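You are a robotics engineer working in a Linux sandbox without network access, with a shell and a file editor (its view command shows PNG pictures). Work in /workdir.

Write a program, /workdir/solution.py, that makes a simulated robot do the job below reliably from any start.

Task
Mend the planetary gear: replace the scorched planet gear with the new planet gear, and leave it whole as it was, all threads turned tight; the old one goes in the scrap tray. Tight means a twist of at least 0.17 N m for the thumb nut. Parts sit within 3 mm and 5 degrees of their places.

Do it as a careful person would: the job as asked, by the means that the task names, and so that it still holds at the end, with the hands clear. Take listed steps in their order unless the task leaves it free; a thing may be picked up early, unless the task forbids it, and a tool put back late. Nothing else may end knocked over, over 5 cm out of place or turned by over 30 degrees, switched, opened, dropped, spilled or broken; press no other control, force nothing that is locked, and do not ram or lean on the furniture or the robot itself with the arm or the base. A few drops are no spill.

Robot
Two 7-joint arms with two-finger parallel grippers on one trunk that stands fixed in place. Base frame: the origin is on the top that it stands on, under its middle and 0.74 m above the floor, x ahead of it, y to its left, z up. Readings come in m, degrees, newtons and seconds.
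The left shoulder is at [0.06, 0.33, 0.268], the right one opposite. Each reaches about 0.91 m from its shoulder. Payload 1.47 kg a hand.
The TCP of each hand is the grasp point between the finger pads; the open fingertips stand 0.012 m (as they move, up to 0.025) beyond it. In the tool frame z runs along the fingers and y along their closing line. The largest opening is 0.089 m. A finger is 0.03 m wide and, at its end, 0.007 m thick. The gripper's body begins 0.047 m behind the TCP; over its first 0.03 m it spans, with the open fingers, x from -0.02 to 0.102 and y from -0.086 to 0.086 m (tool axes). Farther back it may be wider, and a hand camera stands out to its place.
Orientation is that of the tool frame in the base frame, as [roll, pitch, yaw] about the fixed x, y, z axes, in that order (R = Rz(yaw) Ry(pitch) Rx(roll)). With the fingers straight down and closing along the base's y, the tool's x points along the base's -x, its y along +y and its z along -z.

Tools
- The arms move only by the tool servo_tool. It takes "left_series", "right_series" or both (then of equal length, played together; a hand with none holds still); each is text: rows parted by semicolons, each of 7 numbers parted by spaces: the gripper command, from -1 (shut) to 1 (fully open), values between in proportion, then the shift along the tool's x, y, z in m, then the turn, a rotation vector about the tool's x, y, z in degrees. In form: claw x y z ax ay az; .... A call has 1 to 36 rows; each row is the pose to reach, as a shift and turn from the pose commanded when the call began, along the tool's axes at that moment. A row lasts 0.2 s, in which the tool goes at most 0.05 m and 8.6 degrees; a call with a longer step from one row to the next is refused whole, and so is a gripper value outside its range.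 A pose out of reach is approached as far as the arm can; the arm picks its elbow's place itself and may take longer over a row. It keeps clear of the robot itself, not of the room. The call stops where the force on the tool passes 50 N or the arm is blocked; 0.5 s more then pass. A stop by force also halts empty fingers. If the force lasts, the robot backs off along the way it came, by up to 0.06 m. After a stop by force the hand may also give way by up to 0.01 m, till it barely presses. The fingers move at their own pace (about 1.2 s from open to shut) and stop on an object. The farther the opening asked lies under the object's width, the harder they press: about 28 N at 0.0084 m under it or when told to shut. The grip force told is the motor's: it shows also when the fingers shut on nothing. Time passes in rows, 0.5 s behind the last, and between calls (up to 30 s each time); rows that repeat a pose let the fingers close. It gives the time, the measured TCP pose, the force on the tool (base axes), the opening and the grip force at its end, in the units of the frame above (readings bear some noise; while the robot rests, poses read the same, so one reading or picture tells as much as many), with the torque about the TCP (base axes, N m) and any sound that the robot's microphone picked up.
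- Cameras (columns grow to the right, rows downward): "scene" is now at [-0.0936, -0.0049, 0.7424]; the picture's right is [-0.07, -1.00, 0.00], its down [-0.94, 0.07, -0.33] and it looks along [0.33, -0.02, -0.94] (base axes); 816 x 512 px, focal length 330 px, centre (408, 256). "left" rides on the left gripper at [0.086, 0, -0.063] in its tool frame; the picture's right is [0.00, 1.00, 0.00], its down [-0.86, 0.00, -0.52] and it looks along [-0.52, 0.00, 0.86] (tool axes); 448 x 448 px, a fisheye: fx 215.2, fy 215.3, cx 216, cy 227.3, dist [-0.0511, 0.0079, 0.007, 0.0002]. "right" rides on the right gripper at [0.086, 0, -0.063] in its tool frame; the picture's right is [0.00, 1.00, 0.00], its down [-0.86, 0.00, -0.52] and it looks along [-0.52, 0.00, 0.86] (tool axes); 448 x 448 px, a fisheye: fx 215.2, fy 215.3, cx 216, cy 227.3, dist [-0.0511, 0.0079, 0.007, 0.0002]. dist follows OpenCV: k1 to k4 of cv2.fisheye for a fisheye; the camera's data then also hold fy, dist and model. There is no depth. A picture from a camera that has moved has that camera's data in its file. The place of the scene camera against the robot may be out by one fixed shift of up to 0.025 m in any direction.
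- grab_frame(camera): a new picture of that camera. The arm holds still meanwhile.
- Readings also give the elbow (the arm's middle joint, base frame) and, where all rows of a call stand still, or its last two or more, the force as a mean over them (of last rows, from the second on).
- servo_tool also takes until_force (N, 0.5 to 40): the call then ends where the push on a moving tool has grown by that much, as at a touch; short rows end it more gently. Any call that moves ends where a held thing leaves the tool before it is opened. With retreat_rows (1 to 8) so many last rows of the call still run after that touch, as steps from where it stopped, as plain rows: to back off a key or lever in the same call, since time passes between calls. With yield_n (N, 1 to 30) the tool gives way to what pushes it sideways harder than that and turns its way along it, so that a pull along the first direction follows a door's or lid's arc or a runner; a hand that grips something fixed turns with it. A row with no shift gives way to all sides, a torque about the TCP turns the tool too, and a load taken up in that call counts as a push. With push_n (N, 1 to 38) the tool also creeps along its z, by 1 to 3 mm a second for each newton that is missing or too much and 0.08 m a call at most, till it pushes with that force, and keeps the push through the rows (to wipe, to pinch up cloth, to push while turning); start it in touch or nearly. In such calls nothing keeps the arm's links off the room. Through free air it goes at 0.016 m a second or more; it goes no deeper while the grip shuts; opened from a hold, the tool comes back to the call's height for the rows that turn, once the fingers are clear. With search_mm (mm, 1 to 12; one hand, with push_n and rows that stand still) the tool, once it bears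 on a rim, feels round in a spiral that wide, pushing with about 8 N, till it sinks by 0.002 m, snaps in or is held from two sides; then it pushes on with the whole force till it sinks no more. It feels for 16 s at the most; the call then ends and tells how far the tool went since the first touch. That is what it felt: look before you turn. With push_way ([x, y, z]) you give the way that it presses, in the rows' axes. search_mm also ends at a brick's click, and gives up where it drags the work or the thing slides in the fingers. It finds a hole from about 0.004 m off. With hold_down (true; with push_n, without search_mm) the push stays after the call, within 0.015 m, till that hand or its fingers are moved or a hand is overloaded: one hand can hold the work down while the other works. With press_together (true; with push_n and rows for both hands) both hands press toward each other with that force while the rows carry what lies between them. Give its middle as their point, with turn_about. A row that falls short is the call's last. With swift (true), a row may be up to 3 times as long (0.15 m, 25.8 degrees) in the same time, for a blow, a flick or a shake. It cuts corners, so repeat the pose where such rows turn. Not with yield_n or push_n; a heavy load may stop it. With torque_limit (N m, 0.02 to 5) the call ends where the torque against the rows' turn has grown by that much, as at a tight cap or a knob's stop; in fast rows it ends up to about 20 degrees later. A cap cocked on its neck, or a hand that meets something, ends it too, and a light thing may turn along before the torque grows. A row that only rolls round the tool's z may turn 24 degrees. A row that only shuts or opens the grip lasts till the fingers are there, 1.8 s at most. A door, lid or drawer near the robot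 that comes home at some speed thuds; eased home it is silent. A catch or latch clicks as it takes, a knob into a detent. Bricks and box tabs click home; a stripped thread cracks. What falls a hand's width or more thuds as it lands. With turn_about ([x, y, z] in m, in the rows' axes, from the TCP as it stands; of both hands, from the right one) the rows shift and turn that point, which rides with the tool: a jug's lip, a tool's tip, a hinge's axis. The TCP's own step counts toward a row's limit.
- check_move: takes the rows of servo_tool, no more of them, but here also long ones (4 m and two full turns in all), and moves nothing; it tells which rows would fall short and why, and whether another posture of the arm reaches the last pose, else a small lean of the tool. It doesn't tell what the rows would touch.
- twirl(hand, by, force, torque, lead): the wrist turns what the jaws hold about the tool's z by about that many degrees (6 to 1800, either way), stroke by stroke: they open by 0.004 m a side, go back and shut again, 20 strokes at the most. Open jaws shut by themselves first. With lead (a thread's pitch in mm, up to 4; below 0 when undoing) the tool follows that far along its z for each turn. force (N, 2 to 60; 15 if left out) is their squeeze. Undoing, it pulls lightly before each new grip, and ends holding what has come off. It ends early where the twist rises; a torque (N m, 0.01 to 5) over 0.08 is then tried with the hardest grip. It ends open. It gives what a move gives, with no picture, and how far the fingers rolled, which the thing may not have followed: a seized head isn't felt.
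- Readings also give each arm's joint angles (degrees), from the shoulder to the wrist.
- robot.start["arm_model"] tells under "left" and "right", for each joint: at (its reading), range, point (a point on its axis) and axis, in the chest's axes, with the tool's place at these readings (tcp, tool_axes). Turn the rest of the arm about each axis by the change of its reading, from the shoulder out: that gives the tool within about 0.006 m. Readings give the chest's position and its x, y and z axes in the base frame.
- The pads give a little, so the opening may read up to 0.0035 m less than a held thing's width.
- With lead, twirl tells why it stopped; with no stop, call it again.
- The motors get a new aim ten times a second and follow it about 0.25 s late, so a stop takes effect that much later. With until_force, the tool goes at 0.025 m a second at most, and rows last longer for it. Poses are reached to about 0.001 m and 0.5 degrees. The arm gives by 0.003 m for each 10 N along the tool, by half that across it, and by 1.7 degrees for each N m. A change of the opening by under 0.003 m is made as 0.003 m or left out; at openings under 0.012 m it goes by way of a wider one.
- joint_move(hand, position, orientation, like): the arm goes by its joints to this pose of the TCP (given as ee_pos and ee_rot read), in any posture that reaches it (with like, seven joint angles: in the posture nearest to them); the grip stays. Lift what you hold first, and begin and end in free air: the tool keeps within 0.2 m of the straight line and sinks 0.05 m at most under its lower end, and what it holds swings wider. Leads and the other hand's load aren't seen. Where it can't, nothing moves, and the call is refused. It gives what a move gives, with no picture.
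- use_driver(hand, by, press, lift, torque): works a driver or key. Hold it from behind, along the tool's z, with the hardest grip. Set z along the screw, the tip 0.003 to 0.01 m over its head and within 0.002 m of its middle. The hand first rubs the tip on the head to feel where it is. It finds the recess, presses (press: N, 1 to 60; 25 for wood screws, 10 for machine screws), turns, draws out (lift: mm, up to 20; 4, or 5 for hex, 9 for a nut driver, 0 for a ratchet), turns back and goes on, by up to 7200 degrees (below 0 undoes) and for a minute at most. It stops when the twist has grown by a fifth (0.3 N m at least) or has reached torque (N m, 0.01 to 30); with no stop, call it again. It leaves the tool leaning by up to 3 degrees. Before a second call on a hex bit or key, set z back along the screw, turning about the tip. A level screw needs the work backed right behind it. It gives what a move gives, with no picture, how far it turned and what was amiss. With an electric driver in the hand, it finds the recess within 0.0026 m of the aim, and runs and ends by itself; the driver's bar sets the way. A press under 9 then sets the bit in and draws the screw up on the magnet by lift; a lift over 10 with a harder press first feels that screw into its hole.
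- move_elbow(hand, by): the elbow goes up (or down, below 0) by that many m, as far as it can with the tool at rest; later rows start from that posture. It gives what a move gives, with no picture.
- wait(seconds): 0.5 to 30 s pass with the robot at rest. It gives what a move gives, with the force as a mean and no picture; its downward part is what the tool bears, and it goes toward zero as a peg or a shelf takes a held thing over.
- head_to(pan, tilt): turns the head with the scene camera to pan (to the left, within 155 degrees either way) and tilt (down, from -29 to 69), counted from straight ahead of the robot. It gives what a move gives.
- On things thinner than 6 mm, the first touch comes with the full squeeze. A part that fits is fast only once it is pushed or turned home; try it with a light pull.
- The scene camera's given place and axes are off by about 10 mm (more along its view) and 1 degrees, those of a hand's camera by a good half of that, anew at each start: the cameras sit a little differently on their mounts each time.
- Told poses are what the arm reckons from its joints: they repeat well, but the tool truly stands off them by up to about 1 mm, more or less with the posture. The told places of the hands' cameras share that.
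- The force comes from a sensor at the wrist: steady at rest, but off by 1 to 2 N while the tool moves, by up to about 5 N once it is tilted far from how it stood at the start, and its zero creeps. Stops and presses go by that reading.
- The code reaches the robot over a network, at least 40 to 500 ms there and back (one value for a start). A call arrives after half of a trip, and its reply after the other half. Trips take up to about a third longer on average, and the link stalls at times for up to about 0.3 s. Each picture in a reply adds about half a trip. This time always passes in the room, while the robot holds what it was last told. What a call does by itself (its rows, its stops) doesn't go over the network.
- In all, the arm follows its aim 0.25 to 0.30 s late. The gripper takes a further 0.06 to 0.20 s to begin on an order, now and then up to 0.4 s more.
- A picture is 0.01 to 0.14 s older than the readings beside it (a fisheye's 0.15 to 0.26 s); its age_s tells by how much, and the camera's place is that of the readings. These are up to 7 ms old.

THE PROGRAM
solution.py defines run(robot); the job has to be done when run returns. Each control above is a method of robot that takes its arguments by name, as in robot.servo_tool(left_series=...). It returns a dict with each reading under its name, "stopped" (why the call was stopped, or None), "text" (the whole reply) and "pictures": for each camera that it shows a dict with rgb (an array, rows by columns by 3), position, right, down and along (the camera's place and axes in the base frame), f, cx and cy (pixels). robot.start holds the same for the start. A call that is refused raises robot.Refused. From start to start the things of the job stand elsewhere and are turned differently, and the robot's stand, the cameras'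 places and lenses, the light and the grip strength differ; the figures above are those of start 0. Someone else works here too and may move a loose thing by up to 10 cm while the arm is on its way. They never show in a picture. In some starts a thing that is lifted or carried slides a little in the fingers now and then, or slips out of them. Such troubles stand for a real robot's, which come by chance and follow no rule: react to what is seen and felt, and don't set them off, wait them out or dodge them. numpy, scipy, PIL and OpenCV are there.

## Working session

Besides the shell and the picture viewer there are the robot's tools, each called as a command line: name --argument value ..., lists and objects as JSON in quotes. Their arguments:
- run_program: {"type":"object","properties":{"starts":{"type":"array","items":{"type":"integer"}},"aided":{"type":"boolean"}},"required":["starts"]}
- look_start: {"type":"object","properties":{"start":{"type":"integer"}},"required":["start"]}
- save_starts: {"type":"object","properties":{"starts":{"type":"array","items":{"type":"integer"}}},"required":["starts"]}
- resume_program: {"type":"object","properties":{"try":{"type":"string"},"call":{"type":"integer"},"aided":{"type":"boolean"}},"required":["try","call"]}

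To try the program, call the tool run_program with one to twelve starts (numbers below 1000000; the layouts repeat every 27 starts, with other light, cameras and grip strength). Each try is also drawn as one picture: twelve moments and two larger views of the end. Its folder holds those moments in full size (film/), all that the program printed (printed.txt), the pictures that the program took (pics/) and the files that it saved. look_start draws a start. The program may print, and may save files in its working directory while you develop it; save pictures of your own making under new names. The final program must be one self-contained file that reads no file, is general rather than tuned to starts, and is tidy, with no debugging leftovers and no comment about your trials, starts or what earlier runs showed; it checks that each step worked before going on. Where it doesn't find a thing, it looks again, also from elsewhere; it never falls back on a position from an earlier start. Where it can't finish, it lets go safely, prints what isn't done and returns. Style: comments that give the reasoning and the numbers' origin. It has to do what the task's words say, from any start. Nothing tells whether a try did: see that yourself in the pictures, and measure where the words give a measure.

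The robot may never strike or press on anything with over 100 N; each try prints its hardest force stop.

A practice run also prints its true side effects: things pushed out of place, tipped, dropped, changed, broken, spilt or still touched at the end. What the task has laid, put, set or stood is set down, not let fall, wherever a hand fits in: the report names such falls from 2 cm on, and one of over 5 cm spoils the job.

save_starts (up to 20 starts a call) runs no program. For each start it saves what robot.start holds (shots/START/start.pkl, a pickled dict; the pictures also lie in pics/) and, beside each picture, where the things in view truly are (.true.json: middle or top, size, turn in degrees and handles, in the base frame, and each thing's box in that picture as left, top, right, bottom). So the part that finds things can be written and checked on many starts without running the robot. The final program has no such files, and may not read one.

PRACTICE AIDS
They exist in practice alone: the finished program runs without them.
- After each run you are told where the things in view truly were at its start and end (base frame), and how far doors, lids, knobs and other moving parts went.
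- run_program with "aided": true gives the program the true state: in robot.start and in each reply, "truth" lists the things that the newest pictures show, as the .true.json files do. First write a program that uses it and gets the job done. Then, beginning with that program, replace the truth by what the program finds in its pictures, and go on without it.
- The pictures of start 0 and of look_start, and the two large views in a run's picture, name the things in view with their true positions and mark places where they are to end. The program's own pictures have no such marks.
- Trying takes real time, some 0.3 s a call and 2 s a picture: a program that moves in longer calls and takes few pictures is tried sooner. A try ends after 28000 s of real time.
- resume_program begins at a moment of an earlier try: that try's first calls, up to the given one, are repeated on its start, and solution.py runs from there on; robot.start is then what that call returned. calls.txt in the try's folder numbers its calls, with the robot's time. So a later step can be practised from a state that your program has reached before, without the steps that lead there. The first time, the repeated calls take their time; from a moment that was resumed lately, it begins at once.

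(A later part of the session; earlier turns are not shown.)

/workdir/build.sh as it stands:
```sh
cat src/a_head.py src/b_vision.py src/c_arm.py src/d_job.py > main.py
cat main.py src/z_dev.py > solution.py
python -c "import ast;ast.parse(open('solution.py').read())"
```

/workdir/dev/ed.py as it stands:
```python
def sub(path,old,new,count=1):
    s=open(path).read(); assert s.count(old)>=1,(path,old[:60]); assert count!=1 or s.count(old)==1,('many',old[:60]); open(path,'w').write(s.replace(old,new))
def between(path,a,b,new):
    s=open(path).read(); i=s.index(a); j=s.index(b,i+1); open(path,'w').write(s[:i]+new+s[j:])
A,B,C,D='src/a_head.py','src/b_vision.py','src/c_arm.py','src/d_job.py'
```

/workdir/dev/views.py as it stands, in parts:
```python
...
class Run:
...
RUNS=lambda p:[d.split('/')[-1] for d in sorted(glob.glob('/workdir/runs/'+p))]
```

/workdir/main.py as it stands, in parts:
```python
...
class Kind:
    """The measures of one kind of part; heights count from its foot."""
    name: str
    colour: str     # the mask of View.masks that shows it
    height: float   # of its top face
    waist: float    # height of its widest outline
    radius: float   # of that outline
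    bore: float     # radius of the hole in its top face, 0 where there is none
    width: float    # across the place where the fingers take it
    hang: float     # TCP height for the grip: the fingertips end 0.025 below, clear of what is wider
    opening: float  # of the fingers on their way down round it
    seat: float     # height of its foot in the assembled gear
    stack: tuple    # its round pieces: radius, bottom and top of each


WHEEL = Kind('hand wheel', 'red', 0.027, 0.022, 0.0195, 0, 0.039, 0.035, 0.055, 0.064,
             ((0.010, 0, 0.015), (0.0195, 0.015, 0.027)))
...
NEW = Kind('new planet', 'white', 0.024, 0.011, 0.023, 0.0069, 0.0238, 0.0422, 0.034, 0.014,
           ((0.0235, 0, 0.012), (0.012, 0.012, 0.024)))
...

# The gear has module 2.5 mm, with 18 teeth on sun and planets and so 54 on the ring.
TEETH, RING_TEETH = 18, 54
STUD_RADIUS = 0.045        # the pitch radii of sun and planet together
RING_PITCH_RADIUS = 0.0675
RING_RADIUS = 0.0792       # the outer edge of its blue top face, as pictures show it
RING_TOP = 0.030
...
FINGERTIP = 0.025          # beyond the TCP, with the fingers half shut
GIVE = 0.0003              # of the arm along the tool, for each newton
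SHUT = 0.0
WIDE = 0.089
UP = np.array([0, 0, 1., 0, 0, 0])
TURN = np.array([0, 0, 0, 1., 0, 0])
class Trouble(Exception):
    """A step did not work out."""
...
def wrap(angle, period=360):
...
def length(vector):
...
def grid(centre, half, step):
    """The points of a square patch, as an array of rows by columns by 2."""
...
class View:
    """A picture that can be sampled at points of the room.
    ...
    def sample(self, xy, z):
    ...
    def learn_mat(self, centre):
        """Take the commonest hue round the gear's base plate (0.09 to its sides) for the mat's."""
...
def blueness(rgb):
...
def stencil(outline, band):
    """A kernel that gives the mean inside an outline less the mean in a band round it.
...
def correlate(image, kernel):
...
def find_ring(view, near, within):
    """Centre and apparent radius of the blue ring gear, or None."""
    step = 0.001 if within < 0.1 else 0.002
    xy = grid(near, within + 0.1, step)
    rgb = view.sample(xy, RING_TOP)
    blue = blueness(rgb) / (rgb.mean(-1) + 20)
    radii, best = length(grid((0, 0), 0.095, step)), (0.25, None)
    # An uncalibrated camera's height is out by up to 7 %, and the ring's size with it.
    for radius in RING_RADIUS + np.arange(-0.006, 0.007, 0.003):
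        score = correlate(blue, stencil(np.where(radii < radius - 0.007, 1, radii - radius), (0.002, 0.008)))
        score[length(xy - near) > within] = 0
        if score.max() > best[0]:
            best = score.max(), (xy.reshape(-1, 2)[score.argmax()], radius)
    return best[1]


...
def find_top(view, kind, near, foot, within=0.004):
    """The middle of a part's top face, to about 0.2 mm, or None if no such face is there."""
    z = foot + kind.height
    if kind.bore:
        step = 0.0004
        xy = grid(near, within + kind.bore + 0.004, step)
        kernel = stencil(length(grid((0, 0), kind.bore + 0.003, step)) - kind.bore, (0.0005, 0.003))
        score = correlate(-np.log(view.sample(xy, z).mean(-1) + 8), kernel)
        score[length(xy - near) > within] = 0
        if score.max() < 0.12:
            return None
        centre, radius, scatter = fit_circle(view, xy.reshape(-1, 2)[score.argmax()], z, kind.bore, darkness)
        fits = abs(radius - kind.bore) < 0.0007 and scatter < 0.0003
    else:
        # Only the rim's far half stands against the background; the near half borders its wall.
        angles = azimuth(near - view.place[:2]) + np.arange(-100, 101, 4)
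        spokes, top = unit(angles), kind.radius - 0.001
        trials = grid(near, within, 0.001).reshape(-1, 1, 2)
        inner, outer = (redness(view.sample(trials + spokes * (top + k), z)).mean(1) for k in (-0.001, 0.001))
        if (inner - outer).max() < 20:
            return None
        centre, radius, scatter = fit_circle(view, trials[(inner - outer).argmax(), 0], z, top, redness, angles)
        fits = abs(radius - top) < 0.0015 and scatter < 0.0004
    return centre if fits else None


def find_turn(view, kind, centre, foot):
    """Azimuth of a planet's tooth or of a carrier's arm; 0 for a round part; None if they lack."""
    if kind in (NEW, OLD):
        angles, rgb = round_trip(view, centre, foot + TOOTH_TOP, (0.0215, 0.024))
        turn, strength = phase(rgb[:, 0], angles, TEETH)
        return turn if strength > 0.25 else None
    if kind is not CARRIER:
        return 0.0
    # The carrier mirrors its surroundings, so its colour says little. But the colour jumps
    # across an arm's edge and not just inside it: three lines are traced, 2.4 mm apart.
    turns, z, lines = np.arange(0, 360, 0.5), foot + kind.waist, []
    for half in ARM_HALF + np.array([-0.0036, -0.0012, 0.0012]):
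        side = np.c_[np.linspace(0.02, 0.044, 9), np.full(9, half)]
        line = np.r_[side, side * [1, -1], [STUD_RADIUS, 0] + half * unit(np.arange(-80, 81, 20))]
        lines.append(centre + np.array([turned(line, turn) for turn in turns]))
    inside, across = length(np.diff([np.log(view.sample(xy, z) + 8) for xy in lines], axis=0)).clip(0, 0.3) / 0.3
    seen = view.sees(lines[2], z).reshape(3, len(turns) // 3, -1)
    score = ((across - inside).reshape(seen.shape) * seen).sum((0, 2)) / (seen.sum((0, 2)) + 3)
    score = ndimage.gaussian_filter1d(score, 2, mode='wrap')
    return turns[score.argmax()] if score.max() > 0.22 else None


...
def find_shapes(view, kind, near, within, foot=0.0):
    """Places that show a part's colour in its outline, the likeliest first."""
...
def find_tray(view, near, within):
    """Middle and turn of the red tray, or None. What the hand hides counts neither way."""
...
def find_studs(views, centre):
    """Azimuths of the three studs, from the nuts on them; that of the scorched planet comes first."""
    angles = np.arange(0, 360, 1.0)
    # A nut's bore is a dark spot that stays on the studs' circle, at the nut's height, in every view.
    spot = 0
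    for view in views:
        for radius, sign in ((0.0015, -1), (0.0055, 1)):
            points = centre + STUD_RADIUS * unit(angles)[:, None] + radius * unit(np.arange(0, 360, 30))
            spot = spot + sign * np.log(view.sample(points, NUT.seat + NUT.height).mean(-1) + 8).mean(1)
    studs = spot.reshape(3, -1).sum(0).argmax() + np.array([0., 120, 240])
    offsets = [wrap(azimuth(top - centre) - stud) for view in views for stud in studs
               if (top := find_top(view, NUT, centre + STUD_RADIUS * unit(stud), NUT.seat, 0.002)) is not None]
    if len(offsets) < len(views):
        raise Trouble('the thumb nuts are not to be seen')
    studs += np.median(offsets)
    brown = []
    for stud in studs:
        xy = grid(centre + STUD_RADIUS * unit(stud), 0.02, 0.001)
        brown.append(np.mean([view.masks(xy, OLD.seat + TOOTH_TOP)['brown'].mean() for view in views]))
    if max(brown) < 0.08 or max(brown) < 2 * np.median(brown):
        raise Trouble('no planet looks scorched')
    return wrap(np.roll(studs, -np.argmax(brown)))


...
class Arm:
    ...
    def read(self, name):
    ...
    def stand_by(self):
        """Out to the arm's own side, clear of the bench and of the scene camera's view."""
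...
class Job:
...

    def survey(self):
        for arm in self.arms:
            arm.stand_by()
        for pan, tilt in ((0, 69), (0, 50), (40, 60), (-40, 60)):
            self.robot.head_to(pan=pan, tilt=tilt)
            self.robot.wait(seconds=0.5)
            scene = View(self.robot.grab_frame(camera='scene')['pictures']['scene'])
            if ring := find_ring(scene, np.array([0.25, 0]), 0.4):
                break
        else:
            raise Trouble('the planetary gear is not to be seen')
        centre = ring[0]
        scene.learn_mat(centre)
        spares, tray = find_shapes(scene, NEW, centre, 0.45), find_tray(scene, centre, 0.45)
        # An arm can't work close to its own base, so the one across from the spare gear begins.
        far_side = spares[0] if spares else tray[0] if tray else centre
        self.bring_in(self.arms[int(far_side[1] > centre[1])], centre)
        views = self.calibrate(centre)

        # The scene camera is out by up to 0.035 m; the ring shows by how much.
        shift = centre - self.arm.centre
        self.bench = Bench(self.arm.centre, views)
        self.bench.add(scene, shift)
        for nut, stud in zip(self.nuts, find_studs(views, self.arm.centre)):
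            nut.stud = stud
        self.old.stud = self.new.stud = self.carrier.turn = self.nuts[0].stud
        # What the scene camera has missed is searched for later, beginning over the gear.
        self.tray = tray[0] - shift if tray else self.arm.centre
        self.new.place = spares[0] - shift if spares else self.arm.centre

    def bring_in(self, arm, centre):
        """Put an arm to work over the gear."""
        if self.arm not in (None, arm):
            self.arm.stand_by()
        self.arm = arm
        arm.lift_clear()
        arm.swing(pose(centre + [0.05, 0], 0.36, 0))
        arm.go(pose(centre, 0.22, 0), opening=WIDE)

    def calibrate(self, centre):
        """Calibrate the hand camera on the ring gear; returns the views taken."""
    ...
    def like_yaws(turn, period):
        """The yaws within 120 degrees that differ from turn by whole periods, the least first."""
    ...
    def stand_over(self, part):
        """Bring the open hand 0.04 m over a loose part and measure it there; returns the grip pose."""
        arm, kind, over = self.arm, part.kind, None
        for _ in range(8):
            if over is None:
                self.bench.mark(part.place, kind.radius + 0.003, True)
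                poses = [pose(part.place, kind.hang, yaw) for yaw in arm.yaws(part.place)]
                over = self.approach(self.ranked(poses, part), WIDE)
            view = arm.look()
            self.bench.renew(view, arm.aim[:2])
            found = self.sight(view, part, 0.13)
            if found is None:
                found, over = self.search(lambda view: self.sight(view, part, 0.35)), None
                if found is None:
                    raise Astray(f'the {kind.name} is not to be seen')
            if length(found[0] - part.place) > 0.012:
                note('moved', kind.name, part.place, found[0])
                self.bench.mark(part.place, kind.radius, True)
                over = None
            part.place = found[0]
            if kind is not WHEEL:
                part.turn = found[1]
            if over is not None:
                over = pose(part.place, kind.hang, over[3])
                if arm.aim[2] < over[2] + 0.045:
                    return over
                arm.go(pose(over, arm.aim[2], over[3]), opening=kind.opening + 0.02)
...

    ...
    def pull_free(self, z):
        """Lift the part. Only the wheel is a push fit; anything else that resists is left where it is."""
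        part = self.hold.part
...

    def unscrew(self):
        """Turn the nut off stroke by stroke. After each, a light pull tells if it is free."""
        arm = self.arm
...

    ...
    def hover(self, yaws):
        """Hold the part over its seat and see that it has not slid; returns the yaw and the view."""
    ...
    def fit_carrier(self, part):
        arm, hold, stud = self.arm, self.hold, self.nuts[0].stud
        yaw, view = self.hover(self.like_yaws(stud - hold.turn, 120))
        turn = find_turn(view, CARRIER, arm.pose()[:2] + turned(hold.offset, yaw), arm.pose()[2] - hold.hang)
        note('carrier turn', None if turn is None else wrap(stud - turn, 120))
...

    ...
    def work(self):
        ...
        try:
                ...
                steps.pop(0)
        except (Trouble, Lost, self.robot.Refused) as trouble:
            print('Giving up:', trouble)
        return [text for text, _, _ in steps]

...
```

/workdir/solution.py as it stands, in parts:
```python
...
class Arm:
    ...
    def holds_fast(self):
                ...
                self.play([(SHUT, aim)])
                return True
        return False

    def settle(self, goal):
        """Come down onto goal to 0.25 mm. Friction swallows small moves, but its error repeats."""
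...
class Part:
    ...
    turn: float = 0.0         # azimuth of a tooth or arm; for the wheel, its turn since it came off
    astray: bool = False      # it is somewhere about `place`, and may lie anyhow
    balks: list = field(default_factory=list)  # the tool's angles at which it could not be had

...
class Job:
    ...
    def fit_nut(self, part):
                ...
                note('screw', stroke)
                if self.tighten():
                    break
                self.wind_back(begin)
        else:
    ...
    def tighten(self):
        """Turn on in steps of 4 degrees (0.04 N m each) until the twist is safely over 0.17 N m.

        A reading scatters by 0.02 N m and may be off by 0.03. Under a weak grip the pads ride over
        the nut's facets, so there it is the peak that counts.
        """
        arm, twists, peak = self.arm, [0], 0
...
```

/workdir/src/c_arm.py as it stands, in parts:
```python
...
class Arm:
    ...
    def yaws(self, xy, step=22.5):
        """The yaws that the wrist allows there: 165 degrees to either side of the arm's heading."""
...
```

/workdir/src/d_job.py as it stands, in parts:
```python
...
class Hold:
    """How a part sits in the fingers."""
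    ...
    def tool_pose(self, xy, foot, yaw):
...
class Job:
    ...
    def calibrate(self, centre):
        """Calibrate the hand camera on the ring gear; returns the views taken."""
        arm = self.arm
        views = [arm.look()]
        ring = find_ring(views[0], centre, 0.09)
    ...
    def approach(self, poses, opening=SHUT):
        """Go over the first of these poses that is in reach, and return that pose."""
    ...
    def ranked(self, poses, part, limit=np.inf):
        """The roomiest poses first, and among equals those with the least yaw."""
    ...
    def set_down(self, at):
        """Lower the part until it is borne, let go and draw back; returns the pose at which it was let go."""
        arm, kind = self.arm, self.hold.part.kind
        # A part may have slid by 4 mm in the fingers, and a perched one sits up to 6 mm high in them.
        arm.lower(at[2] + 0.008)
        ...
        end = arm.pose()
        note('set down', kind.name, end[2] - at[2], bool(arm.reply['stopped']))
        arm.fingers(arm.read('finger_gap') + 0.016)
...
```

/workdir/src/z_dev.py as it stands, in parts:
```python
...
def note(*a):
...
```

```bash
cd /workdir && cp -r src old/src_v3 && python - <<'E'
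import sys; sys.path.insert(0,'dev')
from ed import *
# --- carrier keeps its arms
sub(D,"""            if kind is not WHEEL:
                part.turn = found[1]
""","""            if kind is not WHEEL:
                # A picture tells the turn only up to a whole arm, or six teeth.
                part.turn += wrap(found[1] - part.turn, 120)
""")
sub(D,"""        yaw, view = self.hover(self.like_yaws(stud - hold.turn, 120))
""","""        # Its arms are alike, but where the wrist easily allows it each goes back on its own stud.
        yaw, view = self.hover(sorted(self.like_yaws(stud - hold.turn, 120),
                                      key=lambda yaw: abs(yaw) > 100 or abs(wrap(yaw + hold.turn - stud)) > 60))
""")
# --- survey with retries
between(D,"    def survey(self):","        views = self.calibrate(centre)",'''    def survey(self):
        """Find the gear and what belongs to it; failing that, from another side and with the other hand."""
        for attempt, (pan, tilt) in enumerate(((0, 69), (0, 50), (40, 60), (-40, 60))):
            try:
                for arm in self.arms:
                    arm.stand_by()
                self.robot.head_to(pan=pan, tilt=tilt)
                self.robot.wait(seconds=0.5)
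                return self.take_stock(View(self.robot.grab_frame(camera='scene')['pictures']['scene']), attempt % 2)
            except Trouble as trouble:
                note('MISHAP survey', repr(trouble))
                mishap = trouble
        raise mishap

    def take_stock(self, scene, swap_arms):
        """Place things roughly by the scene camera, then finely by a hand's."""
        # The patch searched is all that both arms can reach in front of the robot.
        ring = find_ring(scene, np.array([0.25, 0]), 0.4)
        if ring is None:
            raise Trouble('the planetary gear is not to be seen')
        centre = ring[0]
        scene.learn_mat(centre)
        spares, tray = find_shapes(scene, NEW, centre, 0.45), find_tray(scene, centre, 0.45)
        # An arm can't work close to its own base, so the one across from the spare gear begins.
        far_side = spares[0] if spares else tray[0] if tray else centre
        self.bring_in(self.arms[int(far_side[1] > centre[1]) ^ swap_arms], centre)
''')
sub(D,"""        except (Trouble, Lost, self.robot.Refused) as trouble:
            print('Giving up:', trouble)
""","""        except Exception as trouble:  # whatever it is, the hand must still let go safely
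            note('GIVE UP', repr(trouble), traceback.format_exc()[-150:])
            print('Giving up:', trouble)
""")
# --- the numbers' origin
sub(A,'''    """The measures of one kind of part; heights count from its foot."""''','''    """The measures of one kind of part, as calibrated pictures and the fingers give them.

    Heights count from its foot.
    """''')
sub(A,"# The gear has module 2.5 mm, with 18 teeth on sun and planets and so 54 on the ring.\n","# The gear has module 2.5 mm, with 18 teeth on sun and planets and so 54 on the ring.\n# Its other measures, and the tray's, are read off calibrated pictures too.\n")
sub(A,"""SHUT = 0.0
WIDE = 0.089
UP =""","""SHUT, WIDE = 0.0, 0.089    # the fingers' range
# Steps for a pose, which is x, y, z, yaw, pitch and lean.
UP =""")
sub(A,"GIVE = 0.0003              # of the arm along the tool, for each newton","GIVE = 0.0003              # of the arm along the tool for each newton, by the robot's data")
sub(B,"""    radii, best = length(grid((0, 0), 0.095, step)), (0.25, None)
""","""    # The ring is bluer than the band round it by more than half its brightness; under half of that will do.
    radii, best = length(grid((0, 0), 0.095, step)), (0.25, None)
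""")
sub(B,"""        if score.max() < 0.12:
""","""        if score.max() < 0.12:  # even a nut's bore is darker than its face by more than that share
""")
sub(B,"""        return turn if strength > 0.25 else None
""","""        return turn if strength > 0.25 else None  # a pure wave would give 0.71
""")
sub(B,"""    if max(brown) < 0.08 or""","""    # Carrier and nut hide most of a planet, so a small share of brown has to do.
    if max(brown) < 0.08 or""")
sub(D,'''        """Put an arm to work over the gear."""''','''        """Put an arm to work over the gear, at a height from which its camera takes in the mat round it."""''')
sub(D,'''        """Lift the part. Only the wheel is a push fit; anything else that resists is left where it is."""''','''        """Lift the part, or leave it where it is if it resists. Only the wheel's push fit takes a firm pull."""''')
sub(D,'''        """Turn the nut off stroke by stroke. After each, a light pull tells if it is free."""''','''        """Turn the nut off, which takes some 16 strokes. After each, a pull of 3 mm tells if it is free."""''')
E
sh build.sh; awk 'length>120 {print FILENAME": "FNR": "$0}' src/*.py; cat > dev/final.py <<'E'
"""main.py without the note() calls -> final.py; lists unused names."""
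import ast,re
src=open('main.py').read(); lines=src.split('\n'); drop=set()
for n in ast.walk(ast.parse(src)):
    if isinstance(n,ast.Expr) and isinstance(n.value,ast.Call) and getattr(n.value.func,'id','')=='note': drop|=set(range(n.lineno-1,n.end_lineno))
out='\n'.join(l for k,l in enumerate(lines) if k not in drop).rstrip('\n')+'\n'
tree=ast.parse(out); open('final.py','w').write(out)
assert 'note(' not in out
for f in ast.walk(tree):
    if isinstance(f,ast.FunctionDef):
        st={n.id for n in ast.walk(f) if isinstance(n,ast.Name) and isinstance(n.ctx,ast.Store)}|{a.arg for a in f.args.args}
        ld={n.id for n in ast.walk(f) if isinstance(n,ast.Name) and isinstance(n.ctx,ast.Load)}
        if st-ld-{'_'}: print('unused in',f.name,st-ld-{'_'})
        if len(re.findall(r'\b'+f.name+r'\b',out))<2: print('never called',f.name)
for n in tree.body:
    names=[t.id for x in getattr(n,'targets',[]) for t in ast.walk(x) if isinstance(t,ast.Name)]+[(a.asname or a.name) for a in getattr(n,'names',[])]
    for name in names:
        if len(re.findall(r'\b'+name+r'\b',out))<2: print('unused global',name)
for a in {n.attr for n in ast.walk(tree) if isinstance(n,ast.Attribute) and isinstance(n.ctx,ast.Store)}-{n.attr for n in ast.walk(tree) if isinstance(n,ast.Attribute) and isinstance(n.ctx,ast.Load)}: print('attr never read',a)
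print(len(out.split('\n')),'lines')
E
python dev/final.py
cat > /tmp/t11.py <<'E'
import sys; sys.path.insert(0,'/workdir/dev')
from views import *
for d in RUNS('026_*')+RUNS('022_*')[:4]:
    R=Run(d); v=R.view(2); sc=View(R.P[1][0]); o=[]
    for view,w in ((sc,0.4),(v,0.09)):
        step=0.001 if w<0.1 else 0.002; xy=grid(R.centre,0.15,step); rgb=view.sample(xy,RING_TOP); blue=blueness(rgb)/(rgb.mean(-1)+20); radii=length(grid((0,0),0.095,step))
        o.append(max(correlate(blue,stencil(np.where(radii<r-0.007,1,radii-r),(0.002,0.008))).max() for r in RING_RADIUS+np.arange(-0.006,0.007,0.003)))
    print(d,np.array(o))
E
python /tmp/t11.py
```

```text
src/d_job.py: 58:         wider = (abs(body[:, 1]) > radius + 0.004) & (abs(x + body[:, 0]) < 0.016) & (z + body[:, 2] < FINGERTIP + 0.001)
src/d_job.py: 66:             ways.append((cost, at, Hold(part, hang + drop, (end_tool @ (spot + centre))[:2] * [1, 0], part.turn - yaw, end)))
src/d_job.py: 496:                 at = self.approach(self.ranked([hold.tool_pose(spot, 0, yaw) for yaw in arm.yaws(spot)], part, 0.004)[:6])
never called run
unused in set_down {'kind'}
1639 lines
026_start0 [0.48 0.66]
026_start13 [0.54 0.59]
026_start25 [0.48 0.68]
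026_start8 [0.56 0.59]
022_start10 [0.5  0.68]
022_start14 [0.51 0.65]
022_start20 [0.56 0.58]
022_start22 [0.55 0.56]
```

```bash
cd /workdir && python - <<'E'
import sys; sys.path.insert(0,'dev')
from ed import *
sub(B,"by more than half its brightness; under half of that will do.","by about half its brightness; half of that will do.")
sub(D,"""        wider = (abs(body[:, 1]) > radius + 0.004) & (abs(x + body[:, 0]) < 0.016) & (z + body[:, 2] < FINGERTIP + 0.001)
""","""        wider = ((abs(body[:, 1]) > radius + 0.004) & (abs(x + body[:, 0]) < 0.016)
                 & (z + body[:, 2] < FINGERTIP + 0.001))
""")
sub(D,"""            ways.append((cost, at, Hold(part, hang + drop, (end_tool @ (spot + centre))[:2] * [1, 0], part.turn - yaw, end)))
""","""            offset = (end_tool @ (spot + centre))[:2] * [1, 0]
            ways.append((cost, at, Hold(part, hang + drop, offset, part.turn - yaw, end)))
""")
sub(D,"""            try:
                at = self.approach(self.ranked([hold.tool_pose(spot, 0, yaw) for yaw in arm.yaws(spot)], part, 0.004)[:6])
""","""            poses = [hold.tool_pose(spot, 0, yaw) for yaw in arm.yaws(spot)]
            try:
                at = self.approach(self.ranked(poses, part, 0.004)[:6])
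""")
sub(D,"""        arm, kind = self.arm, self.hold.part.kind
        # A part may have slid""","""        arm = self.arm
        # A part may have slid""")
sub(D,"note('set down', kind.name,","note('set down', self.hold.part.kind.name,")
E
sh build.sh; python dev/final.py; awk 'length>120' final.py; grep -n -i -E "trial|start [0-9]|earlier|debug|truth|print" final.py | cut -c1-140
```

```text
never called run
1642 lines
192:        trials = hues[::len(hues) // 200 + 1]
193:        near = length(trials[:, None] - hues) < 0.05
361:        trials = grid(near, within, 0.001).reshape(-1, 1, 2)
362:        inner, outer = (redness(view.sample(trials + spokes * (top + k), z)).mean(1) for k in (-0.001, 0.001))
365:        centre, radius, scatter = fit_circle(view, trials[(inner - outer).argmax(), 0], z, top, redness, angles)
457:def match_solid(views, kind, near, reach, trials, barred):
484:    pieces, off_limits, best = solid(kind), barred(places), (-np.inf, near, trials[0], -1)
485:    for axes in trials:
513:        trials = [Rotation.from_rotvec(by, degrees=True).as_matrix() @ axes
515:        middle, axes, fill = match_solid(views, kind, middle, 0.004, trials, barred)
1618:            print('Giving up:', trouble)
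1641:    print('Not done: ' + ', '.join(undone) if undone else 'The planetary gear is mended.')
```

```bash
cd /workdir && sed -i 's/\btrials\b/guesses/g' src/b_vision.py && python - <<'E'
import sys; sys.path.insert(0,'dev')
from ed import *
sub(D,"""                if self.tighten():
                    break
""","""                part.twist = self.tighten()
                if part.twist:
                    break
""")
sub(D,"""until the twist is safely over 0.17 N m.

        A reading scatters by 0.02 N m and may be off by 0.03. Under a weak grip the pads ride over
        the nut's facets, so there it is the peak that counts.
""","""until the twist is safely over 0.17 N m.

        A reading scatters by 0.02 N m and may be off by 0.03. Under a weak grip the pads ride over
        the nut's facets, so there it is the peak that counts. Returns that twist, or 0 short of it.
""")
sub(D,"""                return True
        note('tighten FAILED', ' '.join('%.2f' % t for t in twists))
        return False
""","""                return peak
        note('tighten FAILED', ' '.join('%.2f' % t for t in twists))
        return 0.0
""")
sub(D,"""    astray: bool = False ""","""    twist: float = 0.0        # in N m, to which a nut has been tightened
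    astray: bool = False """)
sub(D,"""    print('Not done: ' + ', '.join(undone) if undone else 'The planetary gear is mended.')
""","""    if undone:
        print('Not done:', ', '.join(undone))
    else:
        print('The planetary gear is mended. Thumb nuts:', ', '.join(f'{nut.twist:.2f} N m' for nut in job.nuts))
""")
E
sh build.sh; python dev/final.py; awk 'length>120' final.py; grep -c INJECT solution.py
```

```text
never called run
1647 lines
0
```

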